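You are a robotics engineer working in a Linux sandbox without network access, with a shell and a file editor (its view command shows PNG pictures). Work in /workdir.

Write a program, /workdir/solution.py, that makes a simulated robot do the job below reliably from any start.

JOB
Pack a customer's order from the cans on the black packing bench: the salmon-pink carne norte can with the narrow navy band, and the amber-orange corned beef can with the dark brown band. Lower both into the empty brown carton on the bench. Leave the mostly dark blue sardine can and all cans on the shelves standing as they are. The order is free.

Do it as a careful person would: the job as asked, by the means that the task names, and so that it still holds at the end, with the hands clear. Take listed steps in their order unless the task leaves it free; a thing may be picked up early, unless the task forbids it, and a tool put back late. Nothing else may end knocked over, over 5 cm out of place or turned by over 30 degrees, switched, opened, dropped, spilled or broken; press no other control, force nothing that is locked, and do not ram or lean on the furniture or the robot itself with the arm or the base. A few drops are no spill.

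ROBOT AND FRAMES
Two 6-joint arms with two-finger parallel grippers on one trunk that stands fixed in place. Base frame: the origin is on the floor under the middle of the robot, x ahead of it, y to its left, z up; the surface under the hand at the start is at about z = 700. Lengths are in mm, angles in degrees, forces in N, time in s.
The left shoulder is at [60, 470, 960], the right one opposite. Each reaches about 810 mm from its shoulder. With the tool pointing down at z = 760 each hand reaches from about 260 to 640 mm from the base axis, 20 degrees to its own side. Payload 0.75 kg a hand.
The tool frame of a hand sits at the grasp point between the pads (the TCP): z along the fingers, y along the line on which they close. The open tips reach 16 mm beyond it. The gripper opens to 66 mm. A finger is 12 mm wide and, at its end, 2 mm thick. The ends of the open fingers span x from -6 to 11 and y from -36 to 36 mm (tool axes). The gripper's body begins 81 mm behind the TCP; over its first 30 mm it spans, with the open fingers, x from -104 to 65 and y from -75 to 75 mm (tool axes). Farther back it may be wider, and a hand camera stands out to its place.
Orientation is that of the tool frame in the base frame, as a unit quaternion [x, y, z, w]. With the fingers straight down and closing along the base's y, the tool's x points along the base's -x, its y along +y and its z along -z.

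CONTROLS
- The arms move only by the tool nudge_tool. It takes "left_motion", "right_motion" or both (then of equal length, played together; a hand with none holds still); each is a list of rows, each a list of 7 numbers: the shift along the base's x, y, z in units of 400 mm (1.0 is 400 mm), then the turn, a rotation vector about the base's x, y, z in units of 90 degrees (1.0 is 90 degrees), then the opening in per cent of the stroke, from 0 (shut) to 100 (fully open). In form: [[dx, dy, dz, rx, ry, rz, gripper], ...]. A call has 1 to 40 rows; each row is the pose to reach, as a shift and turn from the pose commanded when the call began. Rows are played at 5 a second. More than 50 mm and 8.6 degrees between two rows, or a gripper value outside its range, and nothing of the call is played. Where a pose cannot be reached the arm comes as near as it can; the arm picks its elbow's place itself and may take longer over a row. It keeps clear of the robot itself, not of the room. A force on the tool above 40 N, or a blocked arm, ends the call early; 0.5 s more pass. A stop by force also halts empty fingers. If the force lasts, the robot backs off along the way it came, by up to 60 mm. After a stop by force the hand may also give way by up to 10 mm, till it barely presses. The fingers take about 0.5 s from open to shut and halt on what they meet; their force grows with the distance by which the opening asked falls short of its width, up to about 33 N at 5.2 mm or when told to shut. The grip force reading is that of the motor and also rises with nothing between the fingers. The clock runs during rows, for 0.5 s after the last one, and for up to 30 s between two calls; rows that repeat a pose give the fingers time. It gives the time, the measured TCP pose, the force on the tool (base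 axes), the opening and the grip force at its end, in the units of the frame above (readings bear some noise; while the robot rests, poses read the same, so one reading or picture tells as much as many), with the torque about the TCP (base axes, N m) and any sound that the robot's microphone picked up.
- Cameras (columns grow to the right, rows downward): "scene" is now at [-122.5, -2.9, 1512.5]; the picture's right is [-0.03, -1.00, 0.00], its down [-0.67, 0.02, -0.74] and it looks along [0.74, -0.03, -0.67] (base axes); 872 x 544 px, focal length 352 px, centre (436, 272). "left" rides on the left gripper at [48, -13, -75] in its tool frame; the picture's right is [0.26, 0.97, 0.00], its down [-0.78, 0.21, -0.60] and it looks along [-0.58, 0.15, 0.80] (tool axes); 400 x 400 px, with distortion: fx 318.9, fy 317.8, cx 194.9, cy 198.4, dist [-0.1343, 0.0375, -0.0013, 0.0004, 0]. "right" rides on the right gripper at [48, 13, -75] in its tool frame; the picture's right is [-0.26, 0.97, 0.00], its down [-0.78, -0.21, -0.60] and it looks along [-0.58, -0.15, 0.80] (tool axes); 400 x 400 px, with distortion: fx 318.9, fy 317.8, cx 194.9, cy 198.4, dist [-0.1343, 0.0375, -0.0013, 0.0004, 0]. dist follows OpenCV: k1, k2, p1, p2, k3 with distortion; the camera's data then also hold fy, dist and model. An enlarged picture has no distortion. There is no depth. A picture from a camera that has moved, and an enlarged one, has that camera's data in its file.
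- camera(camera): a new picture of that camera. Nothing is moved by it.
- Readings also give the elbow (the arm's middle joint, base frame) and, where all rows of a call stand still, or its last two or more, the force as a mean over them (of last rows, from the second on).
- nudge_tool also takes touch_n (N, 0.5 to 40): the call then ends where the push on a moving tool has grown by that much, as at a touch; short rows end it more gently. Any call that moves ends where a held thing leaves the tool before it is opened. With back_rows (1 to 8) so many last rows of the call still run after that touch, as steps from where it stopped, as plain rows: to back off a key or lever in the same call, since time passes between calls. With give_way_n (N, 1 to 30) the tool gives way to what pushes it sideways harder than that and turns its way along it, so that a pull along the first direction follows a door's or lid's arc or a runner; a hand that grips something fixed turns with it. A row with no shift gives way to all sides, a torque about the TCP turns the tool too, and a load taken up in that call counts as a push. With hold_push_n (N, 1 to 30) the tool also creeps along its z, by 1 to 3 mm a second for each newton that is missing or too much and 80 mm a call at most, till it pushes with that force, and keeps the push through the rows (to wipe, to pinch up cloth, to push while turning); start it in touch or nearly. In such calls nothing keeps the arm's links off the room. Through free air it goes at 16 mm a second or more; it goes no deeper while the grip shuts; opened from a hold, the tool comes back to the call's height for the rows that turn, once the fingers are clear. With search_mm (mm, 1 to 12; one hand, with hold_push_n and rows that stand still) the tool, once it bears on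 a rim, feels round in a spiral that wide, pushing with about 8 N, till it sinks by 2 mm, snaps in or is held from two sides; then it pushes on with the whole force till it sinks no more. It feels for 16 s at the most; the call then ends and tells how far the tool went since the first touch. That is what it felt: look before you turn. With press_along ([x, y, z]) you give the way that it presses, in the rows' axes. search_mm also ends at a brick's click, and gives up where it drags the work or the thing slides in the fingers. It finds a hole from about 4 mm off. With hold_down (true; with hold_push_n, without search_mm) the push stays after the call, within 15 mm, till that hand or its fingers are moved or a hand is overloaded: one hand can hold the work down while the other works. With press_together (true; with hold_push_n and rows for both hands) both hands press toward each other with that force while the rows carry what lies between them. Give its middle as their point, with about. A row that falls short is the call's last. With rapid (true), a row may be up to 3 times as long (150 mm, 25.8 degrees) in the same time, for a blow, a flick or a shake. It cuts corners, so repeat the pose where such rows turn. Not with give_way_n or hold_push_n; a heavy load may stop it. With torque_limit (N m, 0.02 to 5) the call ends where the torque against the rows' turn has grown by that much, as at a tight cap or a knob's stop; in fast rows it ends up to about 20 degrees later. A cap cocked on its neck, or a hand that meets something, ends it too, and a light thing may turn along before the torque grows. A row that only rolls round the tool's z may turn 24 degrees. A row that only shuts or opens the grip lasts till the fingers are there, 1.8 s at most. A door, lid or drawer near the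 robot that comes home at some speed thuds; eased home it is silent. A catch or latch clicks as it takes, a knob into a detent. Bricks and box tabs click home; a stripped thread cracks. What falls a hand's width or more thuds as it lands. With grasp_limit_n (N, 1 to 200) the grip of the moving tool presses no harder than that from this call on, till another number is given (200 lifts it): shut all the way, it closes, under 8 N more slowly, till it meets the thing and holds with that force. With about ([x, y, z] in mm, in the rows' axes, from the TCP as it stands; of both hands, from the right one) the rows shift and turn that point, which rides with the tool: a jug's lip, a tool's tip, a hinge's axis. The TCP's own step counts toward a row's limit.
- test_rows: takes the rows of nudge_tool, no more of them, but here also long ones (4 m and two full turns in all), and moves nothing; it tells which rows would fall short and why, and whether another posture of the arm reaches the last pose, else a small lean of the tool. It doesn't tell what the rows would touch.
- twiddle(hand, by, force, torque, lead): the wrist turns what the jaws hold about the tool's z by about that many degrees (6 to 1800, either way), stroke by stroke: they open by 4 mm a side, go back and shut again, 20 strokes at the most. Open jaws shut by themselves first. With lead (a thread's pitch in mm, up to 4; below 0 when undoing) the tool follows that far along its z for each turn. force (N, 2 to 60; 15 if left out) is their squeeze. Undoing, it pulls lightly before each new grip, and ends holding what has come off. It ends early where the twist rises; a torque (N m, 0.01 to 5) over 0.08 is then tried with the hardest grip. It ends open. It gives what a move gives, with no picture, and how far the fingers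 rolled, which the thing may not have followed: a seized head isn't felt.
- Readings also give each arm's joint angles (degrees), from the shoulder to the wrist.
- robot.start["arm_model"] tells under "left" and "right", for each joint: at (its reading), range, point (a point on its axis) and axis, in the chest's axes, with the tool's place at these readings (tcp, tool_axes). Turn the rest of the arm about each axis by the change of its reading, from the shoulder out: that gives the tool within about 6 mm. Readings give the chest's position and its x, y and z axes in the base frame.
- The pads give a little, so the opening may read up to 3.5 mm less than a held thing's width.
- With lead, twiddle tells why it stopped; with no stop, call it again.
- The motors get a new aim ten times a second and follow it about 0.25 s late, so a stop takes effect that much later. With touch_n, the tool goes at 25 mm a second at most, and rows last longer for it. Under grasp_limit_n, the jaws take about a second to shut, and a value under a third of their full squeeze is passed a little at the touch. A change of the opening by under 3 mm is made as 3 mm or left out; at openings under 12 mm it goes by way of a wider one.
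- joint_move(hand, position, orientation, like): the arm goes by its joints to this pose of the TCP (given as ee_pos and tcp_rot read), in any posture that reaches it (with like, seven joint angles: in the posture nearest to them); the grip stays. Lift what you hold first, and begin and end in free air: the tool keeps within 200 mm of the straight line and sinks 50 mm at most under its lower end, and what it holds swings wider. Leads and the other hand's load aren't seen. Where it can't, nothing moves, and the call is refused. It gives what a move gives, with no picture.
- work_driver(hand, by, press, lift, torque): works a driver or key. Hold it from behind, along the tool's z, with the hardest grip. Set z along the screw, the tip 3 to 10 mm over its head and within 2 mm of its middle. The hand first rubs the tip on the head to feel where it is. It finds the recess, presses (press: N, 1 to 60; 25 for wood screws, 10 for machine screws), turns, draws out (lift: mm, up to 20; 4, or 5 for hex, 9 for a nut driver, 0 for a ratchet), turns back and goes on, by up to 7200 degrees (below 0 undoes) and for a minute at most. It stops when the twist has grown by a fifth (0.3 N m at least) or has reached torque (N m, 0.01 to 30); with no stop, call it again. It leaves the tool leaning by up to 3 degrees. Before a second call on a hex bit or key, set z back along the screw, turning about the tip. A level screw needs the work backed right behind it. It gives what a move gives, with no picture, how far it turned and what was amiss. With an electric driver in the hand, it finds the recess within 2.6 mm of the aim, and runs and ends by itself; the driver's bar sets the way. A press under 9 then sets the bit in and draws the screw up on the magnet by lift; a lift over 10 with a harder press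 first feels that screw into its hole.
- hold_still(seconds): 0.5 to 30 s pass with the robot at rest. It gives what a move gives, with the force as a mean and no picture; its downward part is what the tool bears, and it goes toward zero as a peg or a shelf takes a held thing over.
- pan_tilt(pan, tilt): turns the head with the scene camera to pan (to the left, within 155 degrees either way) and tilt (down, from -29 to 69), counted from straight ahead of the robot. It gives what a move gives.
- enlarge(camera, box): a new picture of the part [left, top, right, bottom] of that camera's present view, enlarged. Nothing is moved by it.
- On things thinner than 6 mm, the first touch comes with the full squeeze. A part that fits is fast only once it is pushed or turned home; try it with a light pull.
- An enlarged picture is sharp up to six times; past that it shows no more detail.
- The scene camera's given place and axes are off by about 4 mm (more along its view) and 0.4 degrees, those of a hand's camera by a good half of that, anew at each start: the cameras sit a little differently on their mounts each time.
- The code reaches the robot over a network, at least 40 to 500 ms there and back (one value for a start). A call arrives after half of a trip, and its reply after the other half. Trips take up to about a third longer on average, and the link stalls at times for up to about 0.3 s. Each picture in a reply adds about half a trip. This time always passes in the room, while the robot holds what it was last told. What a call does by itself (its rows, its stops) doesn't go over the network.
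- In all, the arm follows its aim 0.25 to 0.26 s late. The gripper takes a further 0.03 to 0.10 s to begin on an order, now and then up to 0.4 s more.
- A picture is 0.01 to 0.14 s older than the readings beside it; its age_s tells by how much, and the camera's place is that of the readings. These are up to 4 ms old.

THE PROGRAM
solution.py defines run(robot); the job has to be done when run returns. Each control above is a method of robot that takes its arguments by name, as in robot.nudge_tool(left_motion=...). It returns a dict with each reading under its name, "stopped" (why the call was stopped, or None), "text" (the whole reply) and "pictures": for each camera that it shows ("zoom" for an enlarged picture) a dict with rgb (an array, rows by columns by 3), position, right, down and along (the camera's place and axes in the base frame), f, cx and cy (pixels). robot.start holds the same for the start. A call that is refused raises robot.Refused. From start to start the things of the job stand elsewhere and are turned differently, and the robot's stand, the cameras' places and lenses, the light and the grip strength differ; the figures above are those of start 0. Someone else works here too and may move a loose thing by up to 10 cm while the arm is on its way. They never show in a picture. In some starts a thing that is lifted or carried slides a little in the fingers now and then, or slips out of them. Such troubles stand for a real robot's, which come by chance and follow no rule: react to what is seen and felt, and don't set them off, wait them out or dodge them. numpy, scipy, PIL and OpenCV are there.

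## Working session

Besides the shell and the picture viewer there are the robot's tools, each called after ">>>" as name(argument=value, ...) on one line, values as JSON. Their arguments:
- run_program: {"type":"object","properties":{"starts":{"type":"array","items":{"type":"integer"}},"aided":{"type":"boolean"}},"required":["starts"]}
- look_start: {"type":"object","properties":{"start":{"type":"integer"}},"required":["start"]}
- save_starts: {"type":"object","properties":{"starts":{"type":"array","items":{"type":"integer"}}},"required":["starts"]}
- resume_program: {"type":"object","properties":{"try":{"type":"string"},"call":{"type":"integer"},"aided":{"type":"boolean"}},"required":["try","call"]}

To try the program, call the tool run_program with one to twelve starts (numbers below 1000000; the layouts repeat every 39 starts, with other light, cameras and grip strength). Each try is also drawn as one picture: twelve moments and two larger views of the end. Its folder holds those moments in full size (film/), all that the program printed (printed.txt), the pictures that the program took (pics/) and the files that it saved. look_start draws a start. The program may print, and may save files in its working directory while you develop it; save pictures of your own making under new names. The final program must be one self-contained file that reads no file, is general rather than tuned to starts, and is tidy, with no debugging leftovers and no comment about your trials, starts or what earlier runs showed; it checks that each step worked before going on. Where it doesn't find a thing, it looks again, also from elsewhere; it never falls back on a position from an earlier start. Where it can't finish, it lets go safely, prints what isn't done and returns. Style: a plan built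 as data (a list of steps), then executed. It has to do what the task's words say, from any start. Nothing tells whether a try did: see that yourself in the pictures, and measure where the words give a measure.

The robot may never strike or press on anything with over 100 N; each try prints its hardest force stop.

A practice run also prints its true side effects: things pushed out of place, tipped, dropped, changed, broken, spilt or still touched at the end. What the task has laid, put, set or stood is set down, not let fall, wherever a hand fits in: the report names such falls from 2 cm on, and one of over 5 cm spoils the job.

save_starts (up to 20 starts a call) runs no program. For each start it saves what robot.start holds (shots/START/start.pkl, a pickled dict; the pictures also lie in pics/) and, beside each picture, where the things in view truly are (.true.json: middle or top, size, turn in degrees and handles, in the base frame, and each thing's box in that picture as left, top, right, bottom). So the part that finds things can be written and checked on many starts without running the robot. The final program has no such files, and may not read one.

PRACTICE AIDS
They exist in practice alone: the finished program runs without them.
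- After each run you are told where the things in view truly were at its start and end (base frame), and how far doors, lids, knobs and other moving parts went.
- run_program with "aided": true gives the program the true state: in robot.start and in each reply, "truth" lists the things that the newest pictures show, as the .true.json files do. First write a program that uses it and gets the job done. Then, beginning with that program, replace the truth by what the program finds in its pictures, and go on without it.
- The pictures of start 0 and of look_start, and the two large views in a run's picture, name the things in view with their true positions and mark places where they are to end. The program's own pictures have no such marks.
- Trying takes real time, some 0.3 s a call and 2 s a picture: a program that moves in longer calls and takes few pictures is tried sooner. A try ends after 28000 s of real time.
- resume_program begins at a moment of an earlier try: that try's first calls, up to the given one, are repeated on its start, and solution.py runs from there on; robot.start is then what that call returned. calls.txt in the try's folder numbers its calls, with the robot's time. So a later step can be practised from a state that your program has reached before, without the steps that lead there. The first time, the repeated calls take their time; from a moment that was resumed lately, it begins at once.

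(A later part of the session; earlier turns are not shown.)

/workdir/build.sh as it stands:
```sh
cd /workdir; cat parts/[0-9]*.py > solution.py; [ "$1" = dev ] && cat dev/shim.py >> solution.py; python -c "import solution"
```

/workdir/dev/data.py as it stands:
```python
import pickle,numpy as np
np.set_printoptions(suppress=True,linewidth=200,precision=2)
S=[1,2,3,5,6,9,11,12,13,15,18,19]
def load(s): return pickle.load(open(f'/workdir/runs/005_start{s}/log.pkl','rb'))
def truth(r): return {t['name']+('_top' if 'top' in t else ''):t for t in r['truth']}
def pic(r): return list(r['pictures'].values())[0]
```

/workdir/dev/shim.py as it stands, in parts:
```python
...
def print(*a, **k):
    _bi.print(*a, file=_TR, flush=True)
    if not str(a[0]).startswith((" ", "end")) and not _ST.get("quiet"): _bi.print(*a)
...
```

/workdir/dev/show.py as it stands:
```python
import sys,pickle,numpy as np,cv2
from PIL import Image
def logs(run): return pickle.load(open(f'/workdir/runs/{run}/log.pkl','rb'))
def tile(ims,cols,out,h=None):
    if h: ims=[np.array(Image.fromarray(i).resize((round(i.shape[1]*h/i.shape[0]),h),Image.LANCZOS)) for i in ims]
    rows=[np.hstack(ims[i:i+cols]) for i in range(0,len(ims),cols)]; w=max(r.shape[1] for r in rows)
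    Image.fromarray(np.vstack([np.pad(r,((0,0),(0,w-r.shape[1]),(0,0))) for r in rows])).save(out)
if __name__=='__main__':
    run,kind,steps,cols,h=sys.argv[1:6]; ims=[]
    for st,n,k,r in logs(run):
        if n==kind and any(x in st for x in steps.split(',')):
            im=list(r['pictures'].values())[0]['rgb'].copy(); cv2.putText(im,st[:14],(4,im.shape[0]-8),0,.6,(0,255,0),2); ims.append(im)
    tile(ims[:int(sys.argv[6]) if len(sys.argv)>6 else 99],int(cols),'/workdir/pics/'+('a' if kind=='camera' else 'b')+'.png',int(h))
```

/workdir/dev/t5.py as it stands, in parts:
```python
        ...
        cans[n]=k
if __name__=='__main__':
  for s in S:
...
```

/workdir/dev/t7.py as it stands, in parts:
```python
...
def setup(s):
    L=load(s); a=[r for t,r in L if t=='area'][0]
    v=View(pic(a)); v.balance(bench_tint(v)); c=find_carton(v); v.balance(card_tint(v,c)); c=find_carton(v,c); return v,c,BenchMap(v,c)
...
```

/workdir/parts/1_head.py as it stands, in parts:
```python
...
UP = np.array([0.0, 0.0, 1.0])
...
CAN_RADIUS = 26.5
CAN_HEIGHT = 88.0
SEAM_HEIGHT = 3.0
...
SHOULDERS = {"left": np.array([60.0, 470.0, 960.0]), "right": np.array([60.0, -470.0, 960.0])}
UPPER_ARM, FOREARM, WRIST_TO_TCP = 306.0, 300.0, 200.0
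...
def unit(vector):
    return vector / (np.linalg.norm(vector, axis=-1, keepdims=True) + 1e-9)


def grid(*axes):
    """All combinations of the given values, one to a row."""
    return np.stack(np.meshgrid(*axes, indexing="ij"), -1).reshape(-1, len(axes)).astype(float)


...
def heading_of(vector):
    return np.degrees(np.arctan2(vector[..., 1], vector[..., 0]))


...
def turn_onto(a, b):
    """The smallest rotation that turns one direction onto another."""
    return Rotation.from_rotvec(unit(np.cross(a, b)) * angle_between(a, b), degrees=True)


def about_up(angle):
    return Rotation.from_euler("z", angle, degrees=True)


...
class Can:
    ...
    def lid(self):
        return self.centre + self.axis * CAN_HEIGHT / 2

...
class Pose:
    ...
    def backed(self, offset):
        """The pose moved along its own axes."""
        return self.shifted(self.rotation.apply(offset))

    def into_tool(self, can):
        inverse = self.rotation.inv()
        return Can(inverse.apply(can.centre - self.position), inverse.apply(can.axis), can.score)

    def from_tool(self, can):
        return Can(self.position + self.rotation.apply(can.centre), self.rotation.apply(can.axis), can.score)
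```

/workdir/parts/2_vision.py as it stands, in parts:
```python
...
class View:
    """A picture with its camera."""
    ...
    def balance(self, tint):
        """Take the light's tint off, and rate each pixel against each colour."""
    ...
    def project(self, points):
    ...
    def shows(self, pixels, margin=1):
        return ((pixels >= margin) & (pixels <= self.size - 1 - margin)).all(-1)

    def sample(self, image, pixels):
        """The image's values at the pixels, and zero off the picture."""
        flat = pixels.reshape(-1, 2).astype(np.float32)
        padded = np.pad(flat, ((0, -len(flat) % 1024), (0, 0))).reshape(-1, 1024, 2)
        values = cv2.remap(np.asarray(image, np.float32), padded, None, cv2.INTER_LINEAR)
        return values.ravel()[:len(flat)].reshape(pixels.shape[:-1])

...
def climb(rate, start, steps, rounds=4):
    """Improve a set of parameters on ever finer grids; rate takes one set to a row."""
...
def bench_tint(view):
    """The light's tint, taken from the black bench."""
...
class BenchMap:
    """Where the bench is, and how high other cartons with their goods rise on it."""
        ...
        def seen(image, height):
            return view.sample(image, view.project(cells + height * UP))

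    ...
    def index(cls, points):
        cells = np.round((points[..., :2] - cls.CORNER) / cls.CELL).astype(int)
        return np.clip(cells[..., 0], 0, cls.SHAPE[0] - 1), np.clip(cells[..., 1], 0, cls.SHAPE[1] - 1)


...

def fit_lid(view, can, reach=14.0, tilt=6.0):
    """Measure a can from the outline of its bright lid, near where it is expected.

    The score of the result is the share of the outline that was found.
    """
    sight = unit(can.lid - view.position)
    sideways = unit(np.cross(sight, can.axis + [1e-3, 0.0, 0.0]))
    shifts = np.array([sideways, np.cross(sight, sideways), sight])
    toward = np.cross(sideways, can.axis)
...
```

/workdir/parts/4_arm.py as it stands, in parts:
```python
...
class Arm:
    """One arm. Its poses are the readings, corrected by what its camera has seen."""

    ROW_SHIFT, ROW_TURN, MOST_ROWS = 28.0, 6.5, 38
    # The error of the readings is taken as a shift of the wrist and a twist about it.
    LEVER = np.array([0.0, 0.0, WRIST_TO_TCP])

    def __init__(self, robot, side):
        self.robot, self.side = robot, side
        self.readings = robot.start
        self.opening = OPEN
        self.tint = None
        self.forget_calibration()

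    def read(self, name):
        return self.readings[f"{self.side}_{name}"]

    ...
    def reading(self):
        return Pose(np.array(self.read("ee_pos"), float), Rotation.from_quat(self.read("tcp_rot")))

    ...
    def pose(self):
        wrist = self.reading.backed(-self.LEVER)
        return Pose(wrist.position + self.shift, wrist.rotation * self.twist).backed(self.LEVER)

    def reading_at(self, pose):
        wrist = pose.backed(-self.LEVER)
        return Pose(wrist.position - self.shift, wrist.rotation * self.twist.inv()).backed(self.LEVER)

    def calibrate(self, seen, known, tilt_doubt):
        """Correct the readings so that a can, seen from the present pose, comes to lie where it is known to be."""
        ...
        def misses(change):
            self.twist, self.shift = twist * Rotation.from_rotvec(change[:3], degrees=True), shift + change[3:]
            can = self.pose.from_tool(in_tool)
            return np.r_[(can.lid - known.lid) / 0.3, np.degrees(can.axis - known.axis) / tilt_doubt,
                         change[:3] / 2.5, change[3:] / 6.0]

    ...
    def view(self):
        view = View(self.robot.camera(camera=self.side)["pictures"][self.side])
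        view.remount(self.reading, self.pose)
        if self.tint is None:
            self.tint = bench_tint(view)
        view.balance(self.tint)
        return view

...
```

View /workdir/runs/010_start13/film.png

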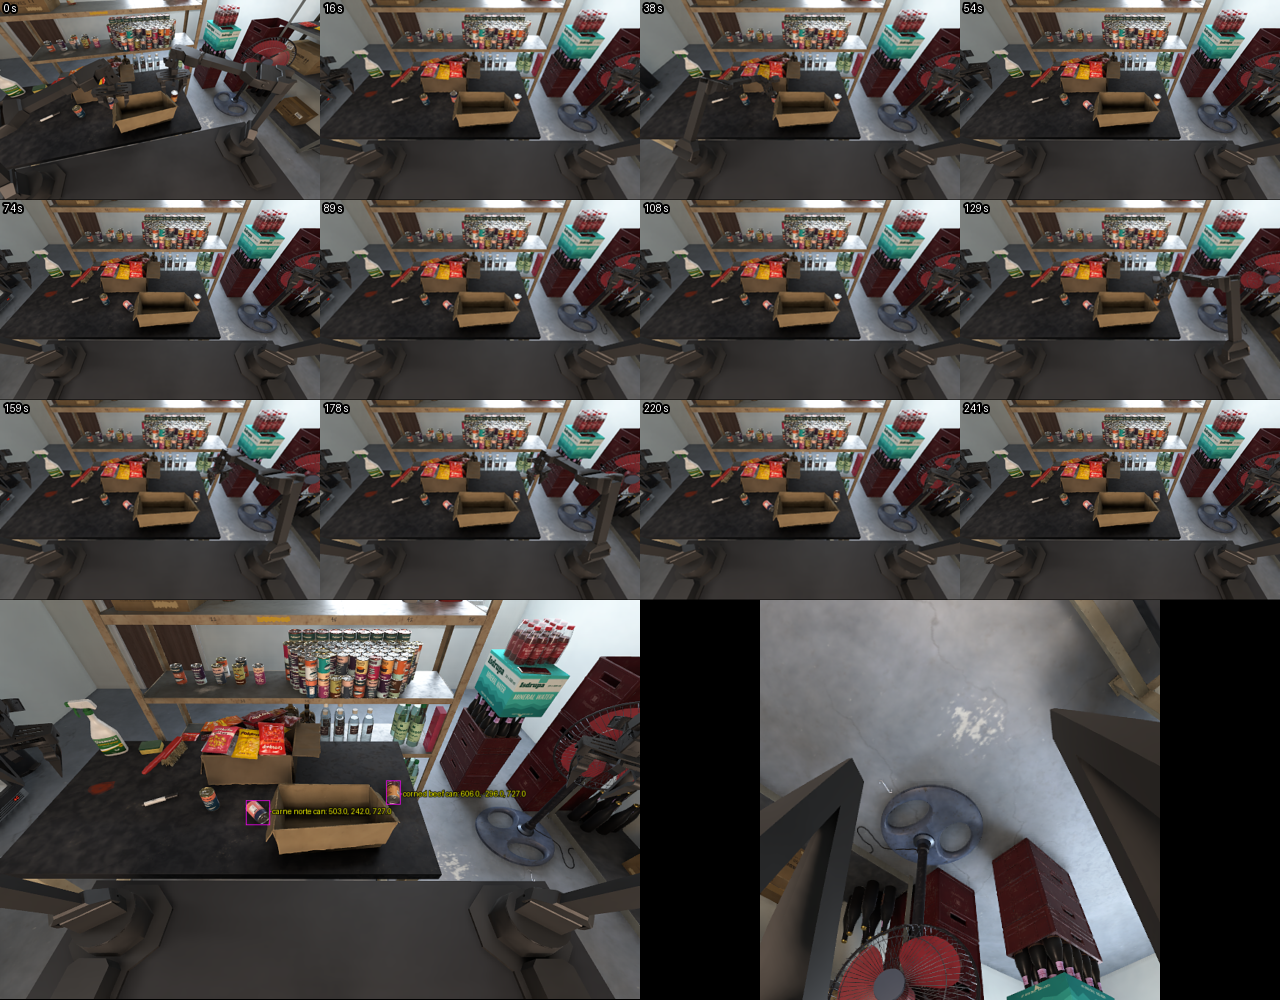

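```bash
cd /workdir; grep -v "^   carton" runs/010_start11/trace.txt | cut -c1-140 | awk '/^carry corned/{p=1} p' | head -60; grep "^   carton" runs/010_start11/trace.txt | cut -c1-200 | tail -2; python dev/show.py 010_start11 camera "lower corn" 3 330 6
```

```text
carry corned beef can t127
   setdown [ 387. -132.  767.] az50 l12 r0 clr 8 cost 49 rel [ -8.9 -59.9]
   t132.7 go [ 362. -132.  978.] az50 l12 r0 err [-0.1 -1.9 16.8] F [-11.7 -11.5  -5.4] w 51.9/33  
   t133.6 go [ 362. -132.  978.] az50 l12 r0 err [ 3.1 -0.6  3.2] F [2.5 1.  3.7] w 51.9/33  
   lid score 0.95 d [-2.   0.3 -3.7] tilt [-0.9  0.9]
   lid score 0.95 d [-2.1  0.2 -3.6] tilt [-0.8  0.9]
   head score 0.10 d [-25.1  -6.8   0. ]
lower corned beef can t134
   t137.1 go [ 387. -132.  867.] az50 l12 r0 err [-4.7 -0.3 -3.5] F [-11.1  -9.7   1.4] w 51.9/33  
   lid score 0.93 d [ 0.3 -0.3  0.4] tilt [ 1.1 -0.3]
   lid score 0.93 d [ 0.2 -0.3  0.4] tilt [ 1.2 -0.3]
   head score 0.09 d [-21.   -7.5   0. ]
   t138.5 go [ 387. -132.  861.] az50 l11 r0 err [ 0.2 -0.7 -1.2] F [-11.1  -9.8   1.2] w 51.9/33  
   t139.5 go [ 387. -132.  842.] az50 l11 r0 err [3.3 2.3 5.6] F [-0.3  0.4  4.5] w 51.9/33  
   t140.5 go [ 387. -132.  846.] az50 l12 r0 err [ 1.1 -0.2 -2.5] F [3.3 2.8 2.6] w 51.9/33  
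   t141.5 go [ 387. -132.  825.] az50 l12 r-0 err [ 0.2 -0.6  2.6] F [1.2 2.9 4.1] w 51.9/33  
   t142.4 go [ 387. -132.  810.] az50 l12 r0 err [ 0.3 -0.6 -1. ] F [2.  1.4 3.8] w 51.9/33  
   t143.4 go [ 387. -132.  791.] az50 l12 r0 err [ 0.1  0.2 -0. ] F [2.3 1.2 4.5] w 51.9/33  
   t144.4 go [ 387. -132.  784.] az50 l12 r0 err [0.8 1.  4.4] F [-2.9 -3.7 12.9] w 51.9/33  
   t145.4 go [ 387. -132.  784.] az50 l12 r-0 err [2.4 2.6 5.2] F [ 0.9 -0.5 20.4] w 51.9/32  
   lid score 0.95 d [-0.  -0.2 -0.1] tilt [-0.3 -0.3]
   lid score 0.95 d [-0.  -0.2 -0.1] tilt [-0.3 -0.3]
The corned beef can: something is in its way down.
lift corned beef can t145
   t148.8 go [ 390. -130.  978.] az50 l13 r-0 err [ -6.3  -2.4 -31.2] F [  1.1   1.1 -11.8] w 51.9/32  
   lid score 0.88 d [-1.1 -0.6 -0. ] tilt [-2.4 -0.9]
   lid score 0.88 d [-1.1 -0.6  0. ] tilt [-2.4 -1. ]
   t150.2 go [ 383. -132.  978.] az50 l9 r0 err [ 0.8  1.2 -1.2] F [ -0.2   1.7 -10.8] w 51.9/33  
carry corned beef can t150
   setdown [385. -86. 770.] az55 l10 r2 clr 8 cost 50 rel [-12.2 -14.8]
   t152.1 go [360. -86. 978.] az55 l10 r2 err [ 1.1 -2.9 19. ] F [-10.9 -14.3  -6.2] w 51.9/33  
   t153.1 go [360. -86. 978.] az54 l12 r1 err [1.4 1.7 5.4] F [2.5 1.7 4.2] w 51.9/33  
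   lid score 0.82 d [ 0.1  0.  -0.2] tilt [0.7 0.3]
   lid score 0.83 d [ 0.1  0.  -0.2] tilt [0.6 0.3]
   head score 0.15 d [-24.   -8.2   0. ]
   calib twist [-1.   2.7 -3.6] shift [-1.2  9.4 15.6] tcp [-9.6  4.3 14.2]
lower corned beef can t153
   t156.6 go [385. -86. 870.] az55 l10 r2 err [-5.4 -2.3 -4.9] F [-12.4 -12.5   1.2] w 51.9/33  
   t157.6 go [385. -86. 865.] az55 l9 r2 err [ 0.3  0.7 -1.5] F [-12.6 -12.6  -1. ] w 51.9/33  
   lid score 0.90 d [ 0.4 -0.1  0.4] tilt [ 0.4 -0.6]
   lid score 0.90 d [ 0.4 -0.1  0.4] tilt [ 0.4 -0.7]
   head score 0.10 d [1.9 1.9 0. ]
   t158.9 go [385. -86. 846.] az55 l10 r2 err [2.7 3.  5.5] F [1.6 1.7 4. ] w 51.9/33  
   t159.9 go [385. -86. 849.] az55 l10 r2 err [-0.2 -0.2 -4.2] F [3.4 4.5 3. ] w 51.9/33  
   t160.9 go [385. -86. 827.] az55 l10 r2 err [ 1.6 -0.   3.8] F [1.6 1.9 4. ] w 51.9/33  
   t161.9 go [385. -86. 813.] az55 l10 r2 err [ 1.5 -0.4  0.2] F [1.4 1.9 4.7] w 51.9/33  
   t162.9 go [385. -86. 795.] az55 l10 r2 err [ 0.2 -1.6 -0.2] F [1.7 2.1 4.6] w 51.9/33  
   t163.8 go [385. -86. 784.] az55 l10 r2 err [-0.1 -0.5  3. ] F [-1.9 -2.7  8.6] w 51.9/33  
   t164.8 go [385. -86. 784.] az55 l10 r2 err [0.4 0.  2.7] F [ -8.8 -11.6  12.6] w 51.9/33  
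   t165.8 go [385. -86. 784.] az55 l10 r2 err [1.4 1.  2.6] F [-2.6 -6.5 15.4] w 51.9/33  
   t166.8 go [385. -86. 782.] az55 l11 r2 err [2.3 2.4 4.7] F [ 1.1 -0.1 20.1] w 51.9/32  
   lid score 0.93 d [1.1 1.4 0.3] tilt [2.  1.5]
   lid score 0.97 d [1.1 1.4 0.3] tilt [2.  1.5]
The corned beef can: something is in its way down.
lift corned beef can t167
   t170.2 go [387. -84. 978.] az55 l11 r2 err [ -8.5  -2.6 -38.8] F [ -0.5   0.4 -11. ] w 51.9/33  
   lid score 0.73 d [-1.7 -1.4 -6.3] tilt [-1.3 -2.6]
   lid score 0.70 d [-1.6 -1.4 -6.2] tilt [-1.  -2.6]
   t171.8 go [379. -87. 978.] az55 l7 r2 err [-0.   0.1 -0.3] F [  0.7   1.  -11.1] w 51.9/33  
carry corned beef can t172
   carton [392.  -79.6] -0.9 1.32 {'carne': '[390.6 -19.5 747.9] 0.98', 'corne': '[ 485.5 -424.   744. ] 0.57', 'sardi': '[504.  378.5 744. ] 0.52'}
   carton [392.  -79.6] -0.9 1.32 {'carne': '[390.6 -19.5 747.9] 0.98', 'corne': '[ 415.4 -124.6  762.6] 0.95', 'sardi': '[504.  378.5 744. ] 0.52'}
```

View /workdir/pics/a.png

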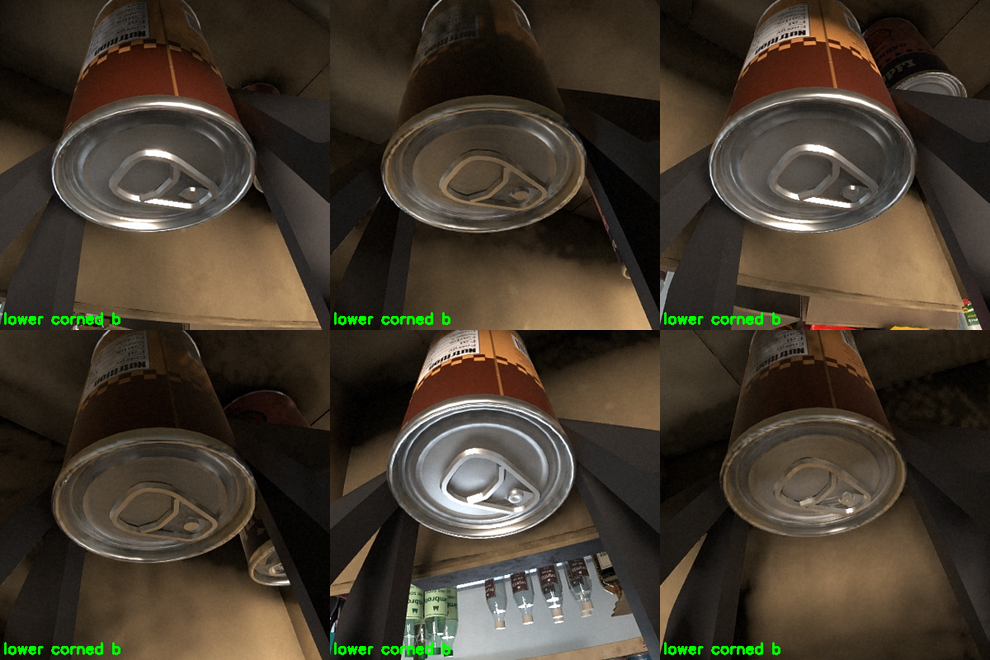

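```bash
cd /workdir; grep -v "^   carton" runs/010_start11/trace.txt | cut -c1-140 | awk '/^choose_grip corned/{p=1} /^carry corned/{p=0} p' | grep -v " go " | head -20; for s in 1 3 4 6 7 8 10 11 12 14 15; do echo "$s: $(grep -E '^   (grip|setdown|head score)|^(grasp|release|lower|carry)|calib' runs/010_start$s/trace.txt | awk '/calib/{c=$0; sub(/.*tcp/,"",c)} /grip/{g=$0; sub(/.*\] /,"",g)} /^grasp/{printf "\n   grip %s tcp%s", g, c} /setdown/{d=$0; sub(/^[^a]*az/,"az",d); sub(/ rel.*/,"",d); printf " | %s", d} /head score/{printf " h%s",$3} /^release/{printf " tcp%s", c}')"; done
```

```text
choose_grip corned beef can t99
   grip [ 485. -423.  777.] az-40 l15 r-0 clr 32 cost 27
take_aim corned beef can t99
   lid score 0.63 d [ -9.9   2.1 -20.6] tilt [ 0.8 -4.2]
   calib twist [-0.4 -2.2 -0.7] shift [-2.2  4.4 15.8] tcp [ 4.4  0.7 18. ]
line_up corned beef can t106
   lid score 0.62 d [-1.8 -3.1  1.4] tilt [-2.4 -1.1]
   calib twist [ 0.8 -1.4 -2.6] shift [ 5.1  9.1 15.1] tcp [ 6.9  3.9 16.3]
   lid score 0.55 d [-0.7 -0.1  0.8] tilt [-1.  -1.4]
   calib twist [ 1.8 -1.6 -3.7] shift [ 7.9 12.7 14. ] tcp [ 7.8  4.4 15.4]
grasp corned beef can t115
   lid score 0.93 d [-5.1  6.1 16.3] tilt [-0.4  2.8]
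   fingers 0.0 w 51.9/33 [ 487. -423.  778.] az-39 l15 r-1 [5.3 1.6 7.6] 
   lid score 0.52 d [-4.4  1.   9.1] tilt [ 2.9 -4. ]
   lid score 0.95 d [-6.7  4.3 16.5] tilt [-1.2  1.6]
lift corned beef can t122
   lid score 0.93 d [-0.6  0.2 -2.1] tilt [-1.2  0.5]
   lid score 0.93 d [-0.6  0.2 -2.1] tilt [-1.2  0.5]
1:  h0.31
   grip az-111 l25 r9 clr 13 cost 104 tcp [5.4 6.7 6.1] | az-16 l24 r4 clr 20 cost 7 h0.27 h0.41 tcp [-5.   0.4  5.7]
   grip az75 l20 r0 clr 26 cost 51 tcp [ 4.6 -1.   3.3] | az20 l19 r1 clr 12 cost 34 h0.28 h0.45 tcp [-2.4  3.6  3.3]
3: 
   grip az25 l25 r0 clr 32 cost 50 tcp [ 5.5 -1.2  3.9] | az-45 l22 r-0 clr 12 cost 55 h0.18 h0.29 tcp [ 7.  -1.8  3. ]
   grip az10 l15 r-0 clr 31 cost 25 tcp [ 6.5 14.4 -2.2] | az10 l11 r-1 clr 13 cost 22 h0.53 h0.50 tcp [ 7.  12.3 -3. ]
4: 
   grip az15 l15 r-0 clr 32 cost 14 tcp [-0.4  3.6 -2.6] | az-35 l14 r1 clr 20 cost 6 h0.48 h0.47 tcp [ 5.7 -0.2 -3.2]
   grip az0 l20 r0 clr 32 cost 16 tcp [ 0.9 -4.5  2.9] | az-0 l17 r1 clr 18 cost 11 h0.60 h0.47 tcp [-2.5  0.6  2.7]
6: 
   grip az10 l15 r-0 clr 32 cost 14 tcp [-4.3  1.1  0.2] | az-35 l13 r-0 clr 20 cost 5 h0.50 h0.51 tcp [ 0.5 10.5 -0.2]
   grip az45 l15 r-0 clr 31 cost 21 tcp [-1.6  2.6 -0.1] | az-0 l13 r1 clr 16 cost 14 h0.51 h0.41 tcp [ 1.4  9.2 -0.5]
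7: 
   grip az20 l15 r-0 clr 31 cost 16 tcp [ 0.4  3.3 -3.7] | az-30 l14 r-0 clr 20 cost 6 h0.36 h0.47 tcp [ 4.   3.4 -3.6]
   grip az35 l20 r0 clr 32 cost 19 tcp [-1.9 -1.7  2.8] | az-5 l18 r1 clr 19 cost 11 h0.24 h0.42 tcp [-2.4 -1.8  2.6]
8: 
   grip az15 l25 r-0 clr 32 cost 16 tcp [-3.   1.8 -3.2] | az-25 l21 r-0 clr 16 cost 14 h0.28 h0.30 tcp [-2.8 -2.2 -4.1]
   grip az15 l15 r-0 clr 32 cost 17 tcp [-5.8 -1.7  0.4] | az-0 l12 r1 clr 16 cost 15 h0.44 h0.60 tcp [-6.  -2.4  0.7]
10: 
   grip az25 l15 r-0 clr 32 cost 20 tcp [7.6 6.8 0.8] | az-35 l14 r0 clr 20 cost 5 h0.39 h0.57 tcp [7.9 5.7 0.8]
   grip az35 l15 r0 clr 32 cost 17 tcp [ 8.  -4.3  2.2] | az5 l13 r2 clr 18 cost 11 h0.25 h0.51 tcp [ 5.4 -3.1  2.3]
11: 
   grip az0 l15 r0 clr 28 cost 13 tcp [ 3.3  6.1 -3.2] | az-35 l13 r-1 clr 16 cost 12 h0.51 h0.54 tcp [ 7.5  9.3 -3. ]
   grip az-40 l15 r-0 clr 32 cost 27 tcp [ 7.8  4.4 15.4] | az50 l12 r0 clr 8 cost 49 h0.10 h0.09 | az55 l10 r2 clr 8 cost 50 h0.15 h0.10 | az0 l13 r-0 clr 8 cost 48 h0.42 h0.45 tcp [-1.3  4.9 13. ]
12: 
   grip az40 l20 r0 clr 32 cost 26 tcp [6.7 2.6 0.8] | az-15 l20 r1 clr 20 cost 10 h0.36 h0.47 tcp [1.1 3.  1.2] h0.29
   grip az100 l15 r0 clr 23 cost 31 tcp [1.1 7.6 1.7] | az5 l14 r0 clr 16 cost 14 h0.38 h0.54 tcp [1.5 3.3 1.7]
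14: 
   grip az-70 l15 r-0 clr 30 cost 19 tcp [-0.8  5.3  0.7] | az-35 l14 r0 clr 20 cost 5 h0.36 h0.53 tcp [ 0.6 11.3  0.7]
   grip az55 l20 r0 clr 32 cost 20 tcp [4.5 0.2 5.3] | az15 l19 r2 clr 16 cost 18 h0.15 h0.32 tcp [-3.9 -9.1  5.3]
15: 
   grip az-20 l30 r0 clr 23 cost 57 tcp [ 7.8 12.9 -1.9] | az-45 l27 r-1 clr 8 cost 54 h0.12 h0.18 tcp [ 8.9  8.  -2.1]
   grip az10 l15 r-0 clr 32 cost 24 tcp [11.8 -2.3  1. ] | az-15 l11 r1 clr 14 cost 20 h0.68 h0.65 tcp [11.8 -3.4  1. ]
```

```bash
cd /workdir; cat > dev/fits.py <<'E'
import sys; sys.path[:0]=['/workdir/dev','/workdir']
from data import *; from show import *; from solution import *
def fits(run):
    """(step, picture reply, view, prior can, fitted can) for each logged lid fit"""
    last=None; tint={}
    for e in logs(run):
        if e[1] in('camera','enlarge'): last=e
        if e[1]=='fit':
            pos,axes,c,a,rc,ra,sc=e[3]; v=View(pic(last[3])); side=last[2]['camera']
            v.position,v.axes=pos,axes
            if side not in tint: tint[side]=bench_tint(v)
            v.balance(tint[side]); yield e[0],last,v,Can(c,a),Can(rc,ra,sc)
def draw(v,can,im,col):
    t=np.radians(np.arange(0,360,10)); u=unit(np.cross(can.axis,[.6,.64,.48])); w=np.cross(can.axis,u)
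    for p in v.project(can.lid+26.5*(np.outer(np.cos(t),u)+np.outer(np.sin(t),w))): cv2.circle(im,tuple(int(x) for x in p),1,col,-1)
if __name__=='__main__':
    ims=[]
    for st,e,v,c,r in fits(sys.argv[1]):
        if any(x in st for x in sys.argv[2].split(',')):
            im=np.uint8(v.rgb).copy(); draw(v,r,im,(255,0,0)); cv2.putText(im,'%s %.2f'%(st[:12],r.score),(4,20),0,.6,(0,255,0),2); ims.append(im)
    tile(ims[:int(sys.argv[4])],int(sys.argv[3]),'/workdir/pics/a.png',330)
E
sh build.sh; python dev/fits.py 010_start11 "take_aim corn,line_up corn,grasp corn" 4 4
```

```text
(no output)
```

View /workdir/pics/a.png

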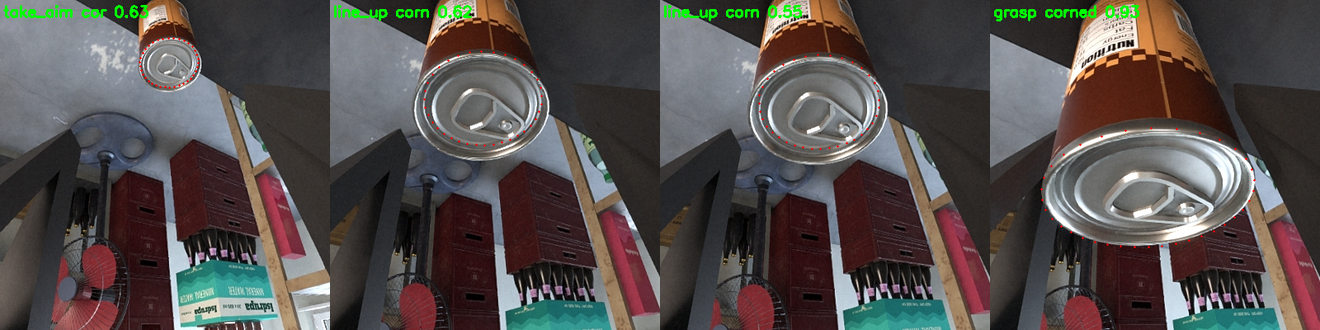

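```bash
cd /workdir; cat > dev/t10.py <<'E'
import sys,glob,os; sys.path[:0]=['dev','.']
from fits import *
rows=[]
for run in sorted(map(os.path.basename,glob.glob('runs/010_*')))+['009_start2']:
    pick=None
    for st,e,v,c,r in fits(run):
        side=e[2]['camera']
        if side=='scene' or r.score<.8: continue
        raw=View(pic(e[3])); rep=e[3]
        R=Rotation.from_matrix(raw.axes.T@v.axes)   # corrected -> raw
        ax=R.apply(r.axis); tw=turn_onto(ax,UP).as_rotvec(degrees=True)
        q=Rotation.from_quat(rep[side+'_tcp_rot']); j1=heading_of(np.array(rep[side+'_ee_pos'])-200*q.apply(UP)-SHOULDERS[side])
        if st.startswith('line_up'): pick=(tw,q,j1)
        if st.startswith('release') and pick:
            a=pick[0]; tool=(q*pick[1].inv()).apply(a); arm=about_up(j1-pick[2]).apply(a)
            rows.append([*tw[:2],*(tw-a)[:2],*(tw-tool)[:2],*(tw-arm)[:2]]); print(run,side[0],a[:2],tw[:2],'turn %.0f'%np.degrees((q*pick[1].inv()).magnitude()))
rows=np.array(rows); print('rms none/base/tool/arm',np.sqrt((rows**2).mean(0)).round(2))
E
python dev/t10.py
```

```text
Traceback (most recent call last):
  File "/workdir/dev/t10.py", line 12, in <module>
    q=Rotation.from_quat(rep[side+'_tcp_rot']); j1=heading_of(np.array(rep[side+'_ee_pos'])-200*q.apply(UP)-SHOULDERS[side])
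                         ~~~^^^^^^^^^^^^^^^^^
KeyError: 'left_tcp_rot'
```

```bash
cd /workdir; python - <<'E'
p='dev/fits.py'; s=open(p).read()
s=s.replace("last=None; tint={}","last=None; tint={}; rd=None").replace("        if e[1] in('camera','enlarge'): last=e\n","        if e[1]=='nudge_tool': rd=e[3]\n        if e[1] in('camera','enlarge'): last=(*e,rd)\n")
open(p,'w').write(s)
E
sed -i 's/rep=e\[3\]/rep=e[4]/' dev/t10.py; python dev/t10.py
```

```text
010_start1 l [-1.74 -4.05] [-0.76 -2.61] turn 98
010_start1 r [1.41 0.29] [1.9  1.91] turn 56
010_start10 l [1.82 0.13] [0.99 0.93] turn 60
010_start10 r [1.04 2.05] [1.15 2.51] turn 29
010_start11 l [0.64 1.53] [0.4  3.11] turn 36
010_start11 r [0.64 1.53] [-0.59 -1.14] turn 4
010_start12 l [4.7 1.3] [ 3.07 -1.83] turn 54
010_start12 r [1.29 0.7 ] [3.96 1.82] turn 95
010_start14 l [-1.9   2.84] [0.44 2.03] turn 35
010_start14 r [2.83 0.9 ] [0.84 3.94] turn 40
010_start15 l [-2.51  1.27] [-2.2   1.94] turn 26
010_start15 r [-0.6   1.16] [0.04 2.02] turn 25
010_start3 l [-2.2  -4.66] [-3.73 -0.79] turn 72
010_start3 r [-7.71 -1.99] [-5.51 -3.13] turn 4
010_start4 l [-3.05  0.01] [-4.55  3.83] turn 51
010_start4 r [ 0.67 -1.02] [ 1.53 -0.27] turn 4
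010_start6 l [4.15 1.81] [1.79 1.55] turn 45
010_start6 r [-1.58 -1.61] [ 1.93 -1.85] turn 47
010_start7 l [1.37 0.55] [-0.83  1.81] turn 50
010_start7 r [-3.54 -1.15] [-1.72  0.31] turn 41
010_start8 l [ 2.13 -2.59] [ 0.07 -2.12] turn 40
010_start8 r [1.1  1.52] [1.75 2.03] turn 16
009_start2 l [-1.2   0.52] [-0.32  0.25] turn 92
009_start2 r [1.9  1.28] [2.73 3.06] turn 24
rms none/base/tool/arm [2.29 2.19 1.65 1.78 2.08 2.12 1.53 1.56]
```

```bash
cd /workdir; cat > dev/t11.py <<'E'
import sys,glob,os; sys.path[:0]=['dev','.']
from fits import *
X=[];Y=[];Z=[]
for run in sorted(map(os.path.basename,glob.glob('runs/010_*')))+['009_start2']:
    for st,e,v,c,r in fits(run):
        side=e[2]['camera']; name=st.split(' ',1)[1]; T=truth(e[3])
        if side=='scene' or r.score<.8 or name not in T or not st.startswith(('line_up','release')): continue
        raw=View(pic(e[3])); rep=e[4]; R=Rotation.from_matrix(raw.axes.T@v.axes)
        tw=turn_onto(R.apply(r.axis),UP); lid=raw.position+R.apply(r.lid-v.position)
        p=np.array(rep[side+'_ee_pos']); q=Rotation.from_quat(rep[side+'_tcp_rot'])
        off=np.array(T[name]['centre'])+44*UP-(p+tw.apply(lid-p))
        X.append(np.cross(tw.as_rotvec(),q.apply(UP))); Y.append(off)
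X,Y=np.array(X),np.array(Y); L=(X[:,:2]*Y[:,:2]).sum()/(X[:,:2]**2).sum()
print(len(X),'lever',L,'mean',Y.mean(0),'std',Y.std(0),'after',(Y-L*X).std(0),'max',np.abs(Y).max(0))
E
python dev/t11.py
```

```text
74 lever -38.105363044264244 mean [-0.09  1.54  0.45] std [2.83 5.31 2.73] after [2.7  4.96 2.89] max [ 6.38 13.22  7.11]
```

```bash
cd /workdir; python - <<'E'
p='parts/2_vision.py'; s=open(p).read()
a=s.index("def fit_lid(")
s=s[:a]+'''def fit_lid(view, can, reach=14.0, depth=10.0, tilt=6.0):
    """Measure a can from the outline of its bright lid.

    The lid is sought up to reach beside where it is expected, and about depth nearer or farther.
    The score of the result is the share of the outline that was found.
    """
    sight = unit(can.lid - view.position)
    sideways = unit(np.cross(sight, can.axis + [1e-3, 0.0, 0.0]))
    shifts = np.array([sideways, np.cross(sight, sideways), sight])
    toward = np.cross(sideways, can.axis)
    turn = np.radians(np.arange(0, 360, 6.0))
    spokes = np.outer(np.cos(turn), toward) + np.outer(np.sin(turn), sideways)
    # On the camera's side the bright outline is the lower edge of the seam.
    near_side = spokes @ (view.position - can.lid) > CAN_RADIUS
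    drop = np.outer(np.where(near_side, SEAM_HEIGHT, 0.5), can.axis)
    scale = view.focal[0] / np.linalg.norm(can.lid - view.position)
    soft = cv2.GaussianBlur(view.metal, (0, 0), 1.1 * scale)

    def leant(lean):
        return Rotation.from_rotvec(lean[0] * sideways + lean[1] * toward, degrees=True)

    def outline(offsets, lean=(0.0, 0.0)):
        return view.project((can.lid + offsets @ shifts)[..., None, :] + leant(lean).apply(CAN_RADIUS * spokes - drop))

    def normals(pixels):
        tangent = unit(np.roll(pixels, -1, -2) - np.roll(pixels, 1, -2))
        normal = np.stack([tangent[..., 1], -tangent[..., 0]], -1)
        return normal * np.sign((normal * (pixels - pixels.mean(-2, keepdims=True))).sum(-1, keepdims=True))

    def contrast(offsets):
        pixels = outline(offsets)
        outward = 2.0 * scale * normals(pixels)
        step = np.clip(view.sample(soft, pixels - outward) - view.sample(soft, pixels + outward), -0.7, 0.7)
        return (step * view.shows(pixels + outward)).mean(-1)

    def snap(fit):
        """Fit the offset and the lean to the edges next to the outline; tells the share of it that lies on them."""
        for window in (2.5, 1.5, 1.0):
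            pixels = outline(fit[:3], fit[3:])
            outward = normals(pixels)
            rays = pixels[:, None] + np.linspace(-window, window, 25)[:, None] * scale * outward[:, None]
            half = max(0.5 * scale, 1.0) * outward[:, None]
            step = view.sample(view.metal, rays - half) - view.sample(view.metal, rays + half)
            edges = rays[np.arange(len(rays)), step.argmax(-1)]
            good = (step.max(-1) > 0.15) & view.shows(rays, 2).all(-1)

            def misses(values):
                return ((outline(values[:3], values[3:]) - edges) * outward).sum(-1)[good] / scale

            fit = least_squares(lambda values: np.r_[misses(values) / 0.3, values / doubts], fit,
                                loss="cauchy", f_scale=1.5).x
        return fit, (np.abs(misses(fit)) < 0.5).sum() / len(spokes)

    # The lid's inner rings look like its outline seen from farther off, so several distances are tried.
    doubts = np.array([3.0 * reach, 3.0 * reach, depth, tilt, tilt])
    span = np.arange(-reach, reach + 0.1, 2.0)
    fits = []
    for farther in (-depth, 0.0, depth):
        offsets = grid(span, span, [farther])
        offset, _ = climb(contrast, offsets[contrast(offsets).argmax()], (1, 1, 0), rounds=2)
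        fits.append(snap(np.r_[offset, 0.0, 0.0]))
    fit, found = max(fits, key=lambda result: result[1] - 0.04 * (result[0][2] / depth) ** 2)
    axis = leant(fit[3:]).apply(can.axis)
    return Can(can.lid + fit[:3] @ shifts - axis * CAN_HEIGHT / 2, axis, found)
'''
open(p,'w').write(s)
p='parts/4_arm.py'; s=open(p).read()
s=s.replace('''    # The error of the readings is taken as a shift of the wrist and a twist about it.
    LEVER = np.array([0.0, 0.0, WRIST_TO_TCP])
''','')
s=s.replace('''        wrist = self.reading.backed(-self.LEVER)
        return Pose(wrist.position + self.shift, wrist.rotation * self.twist).backed(self.LEVER)
''','''        return Pose(self.reading.position + self.shift, self.twist * self.reading.rotation)
''').replace('''        wrist = pose.backed(-self.LEVER)
        return Pose(wrist.position - self.shift, wrist.rotation * self.twist.inv()).backed(self.LEVER)
''','''        return Pose(pose.position - self.shift, self.twist.inv() * pose.rotation)
''').replace("twist * Rotation.from_rotvec(change[:3], degrees=True), shift","Rotation.from_rotvec(change[:3], degrees=True) * twist, shift").replace("change[3:] / 6.0]","change[3:] / [6.0, 6.0, 3.0]]")
open(p,'w').write(s)
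E
sh build.sh; cat > dev/t12.py <<'E'
import sys,glob,os,time; sys.path[:0]=['dev','.']
from fits import *
from multiprocessing import Pool
P={'take_aim':(40,10),'line_up':(20,8),'grasp':(8,6),'release':(14,10),'lift':(8,10),'carry':(8,10),'lower':(8,10),'inspect':(14,10)}
def one(run):
    out=[]; seen=set()
    for st,e,v,c,r in fits(run):
        k=st.split()[0]
        if id(e) in seen: continue
        seen.add(id(e)); n=fit_lid(v,c,*P[k]); out.append((run,st[:14],k,r.score,n.score,n.lid-r.lid,n.lid-c.lid))
    return out
if __name__=='__main__':
    R=sum(Pool(4).map(one,sorted(map(os.path.basename,glob.glob(sys.argv[1])))),[])
    for k in P: 
        a=np.array([r[3:5] for r in R if r[2]==k]); print(k,len(a),'old',np.percentile(a[:,0],[0,10,50]).round(2),'new',np.percentile(a[:,1],[0,10,50]).round(2))
    for r in R:
        if np.linalg.norm(r[5])>2.5 or r[4]<.7: print(r[0],r[1],'%.2f %.2f'%r[3:5],r[5].round(),r[6].round())
E
nproc; time python dev/t12.py 'runs/010*'
```

```text
2
take_aim 16 old [0.88 0.94 0.97] new [0.93 0.95 0.98]
line_up 12 old [0.1  0.12 0.92] new [0.13 0.14 0.92]Traceback (most recent call last):
  File "/workdir/dev/t12.py", line 15, in <module>
    a=np.array([r[3:5] for r in R if r[2]==k]); print(k,len(a),'old',np.percentile(a[:,0],[0,10,50]).round(2),'new',np.percentile(a[:,1],[0,10,50]).round(2))
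                                                                                   ~^^^^^
IndexError: too many indices for array: array is 1-dimensional, but 2 were indexed

real	0m4.513s
user	0m8.142s
sys	0m0.562s
```

```bash
cd /workdir; sed -i 's/id(e)/id(e[3])/g; s/Pool(4)/Pool(2)/' dev/t12.py; time python dev/t12.py 'runs/010*'
```

```text
take_aim 30 old [0.63 0.93 0.97] new [0.67 0.95 0.98]
line_up 54 old [0.03 0.34 0.92] new [0.03 0.49 0.93]
grasp 48 old [0.52 0.8  0.89] new [0.55 0.83 0.9 ]
release 22 old [0.85 0.87 0.92] new [0.87 0.88 0.92]
lift 24 old [0.65 0.74 0.88] new [0.67 0.73 0.88]
carry 24 old [0.63 0.77 0.88] new [0.67 0.75 0.88]
lower 48 old [0.82 0.86 0.93] new [0.65 0.87 0.93]
inspect 22 old [0.83 0.87 0.92] new [0.92 0.93 0.96]
010_start1 inspect carne  0.92 0.97 [-7. -1.  6.] [ 1. -1.  0.]
010_start1 line_up corned 0.03 0.03 [7. 1. 4.] [4. 4. 6.]
010_start1 inspect corned 0.92 0.95 [-2.  0.  3.] [ 1. -2. -0.]
010_start10 inspect carne  1.00 0.95 [-5. -0.  5.] [-7. -0.  9.]
010_start10 inspect corned 0.87 0.95 [-5.  1.  6.] [-5.  0.  9.]
010_start11 line_up carne  0.10 0.18 [ 13. -14. -33.] [-12.   7. -14.]
010_start11 inspect carne  0.98 0.93 [-7.  0.  8.] [-4. -1.  3.]
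010_start11 take_aim corne 0.63 0.67 [-4.  6. 14.] [-14.   8.  -7.]
010_start11 line_up corned 0.62 0.58 [ 1. -0. -1.] [-1. -4.  0.]
010_start11 line_up corned 0.55 0.60 [ 2. -1. -3.] [ 1. -1. -2.]
010_start11 grasp corned b 0.93 0.55 [ 2. -3. -7.] [-3.  3.  9.]
010_start11 grasp corned b 0.52 0.57 [ 0. -0. -1.] [-4.  1.  9.]
010_start11 inspect corned 0.87 0.98 [-2.  0.  2.] [ 9. -3. -9.]
010_start12 line_up carne  0.20 0.15 [-14. -21.  23.] [-2. 13.  3.]
010_start12 inspect carne  0.93 0.97 [-9. -0.  8.] [-3.  0.  2.]
010_start12 inspect corned 0.90 0.97 [-4.  1.  4.] [1. 2. 1.]
010_start14 inspect carne  1.00 0.93 [-5. -0.  5.] [ 3.  1. -4.]
010_start14 inspect corned 0.83 0.97 [-5.  1.  6.] [ 6. -2. -7.]
010_start15 grasp carne no 0.82 0.88 [ 7. -0. -0.] [ 4. -2.  0.]
010_start15 lift carne nor 0.65 0.67 [-0.  0.  0.] [ 4. -1.  2.]
010_start15 carry carne no 0.77 0.67 [ 4. -2.  1.] [ 2. -2.  1.]
010_start15 lower carne no 0.83 0.65 [ 4. -3.  0.] [ 5. -3.  0.]
010_start15 inspect carne  0.97 0.93 [-5.  0.  4.] [-5.  0.  6.]
010_start3 line_up carne  0.20 0.13 [ 27.  -7. -29.] [ 6. 10. 28.]
010_start3 grasp carne no 0.75 0.83 [ 4.  1. -2.] [-0.  0.  0.]
010_start3 carry carne no 0.63 0.75 [ 2. -1. -5.] [ 5. -3. -5.]
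010_start3 inspect carne  0.98 0.95 [-7.  0.  6.] [-8.  0.  6.]
010_start3 lift corned be 0.83 0.82 [ 8. -0. -9.] [ 8. -0. -8.]
010_start4 inspect carne  0.97 0.98 [-6. -0.  6.] [-9. -1.  8.]
010_start4 inspect corned 0.92 1.00 [-3.  1.  3.] [-3.  0.  3.]
010_start6 line_up carne  0.12 0.13 [ 30. -21. -38.] [-14.   1.  -5.]
010_start6 inspect carne  0.95 0.92 [-5. -0.  5.] [ 1. -2. -5.]
010_start6 inspect corned 0.90 0.95 [-3.  1.  4.] [-0. -0.  1.]
010_start7 inspect carne  1.00 0.95 [-5. -0.  6.] [-4. -1.  5.]
010_start7 line_up corned 0.25 0.45 [ 16.   2. -10.] [16.  0. 19.]
010_start7 inspect corned 0.90 0.97 [-2.  0.  2.] [-2.  1.  4.]
010_start8 grasp carne no 0.67 0.90 [ 7. -1. -3.] [-2. -2. -1.]
010_start8 carry carne no 0.65 0.75 [ 9. -0. -8.] [ 7. -1. -6.]
010_start8 inspect carne  0.93 1.00 [-9. -0.  9.] [-6. -0.  5.]
real	0m11.774s
user	0m20.479s
sys	0m0.569s
```

```bash
cd /workdir; cat > dev/t13.py <<'E'
import sys,glob,os; sys.path[:0]=['dev','.']
from fits import *
class Rb: start={}
def cal(e,v,c,r,doubt,arm=None):
    side=e[2]['camera']; arm=arm or Arm(Rb,side); arm.readings=e[4]
    raw=View(pic(e[3])); R=Rotation.from_matrix(raw.axes.T@v.axes)
    can=Can(raw.position+R.apply(r.centre-v.position),R.apply(r.axis))
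    seen=arm.pose.from_tool(arm.reading.into_tool(can)); d=seen.lid-c.lid; arm.calibrate(seen,c,doubt); return arm,d
A=[]
for run in sorted(map(os.path.basename,glob.glob('runs/010_*')))+['009_start2']:
    aim=None
    for st,e,v,c,r in fits(run):
        if r.score<.8: aim=None; continue
        if st.startswith('take_aim'): aim=(e,v,c,r)
        if st.startswith('line_up') and aim:
            a,_=cal(*aim,3.0); s0,t0=a.shift.copy(),a.twist
            b,d0=cal(e,v,c,r,.8); a,d1=cal(e,v,c,r,.8,a); aim=None
            body=lambda s,t: s+t.apply([0,0,100.])-[0,0,100.]
            A.append([*d0,*d1,*body(a.shift,a.twist),*(body(a.shift,a.twist)-body(s0,t0))])
A=np.array(A); print(len(A),'lid err without/with aim; body err without/with'); print(np.sqrt((A**2).mean(0)).round(1)); print(np.abs(A).max(0).round(1))
E
python dev/t13.py
```

```text
25 lid err without/with aim; body err without/with
[6.2 5.5 3.1 2.5 3.3 2.5 6.3 9.  2.8 4.6 6.2 2.3]
[12.5 12.1  6.3  7.5  7.4  4.1 14.2 27.9  5.9 10.1 18.8  3.8]
```

```bash
cd /workdir; cat > dev/t14.py <<'E'
import sys; sys.path[:0]=['dev','.']
from t7 import *; from show import *
ims=[]
for s in (2,11,18,3):
    v,c,B=setup(s); im=np.uint8(np.clip(v.rgb*1.6,0,255)).copy()
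    P=grid(np.arange(200,900,12),np.arange(-700,800,12),[700.])
    for p in v.project(P[B.bare[BenchMap.index(P)]]): cv2.circle(im,tuple(int(x) for x in p),2,(0,255,0),-1)
    ims.append(im)
tile(ims,2,'pics/a.png',300)
E
python dev/t14.py
```

```text
(no output)
```

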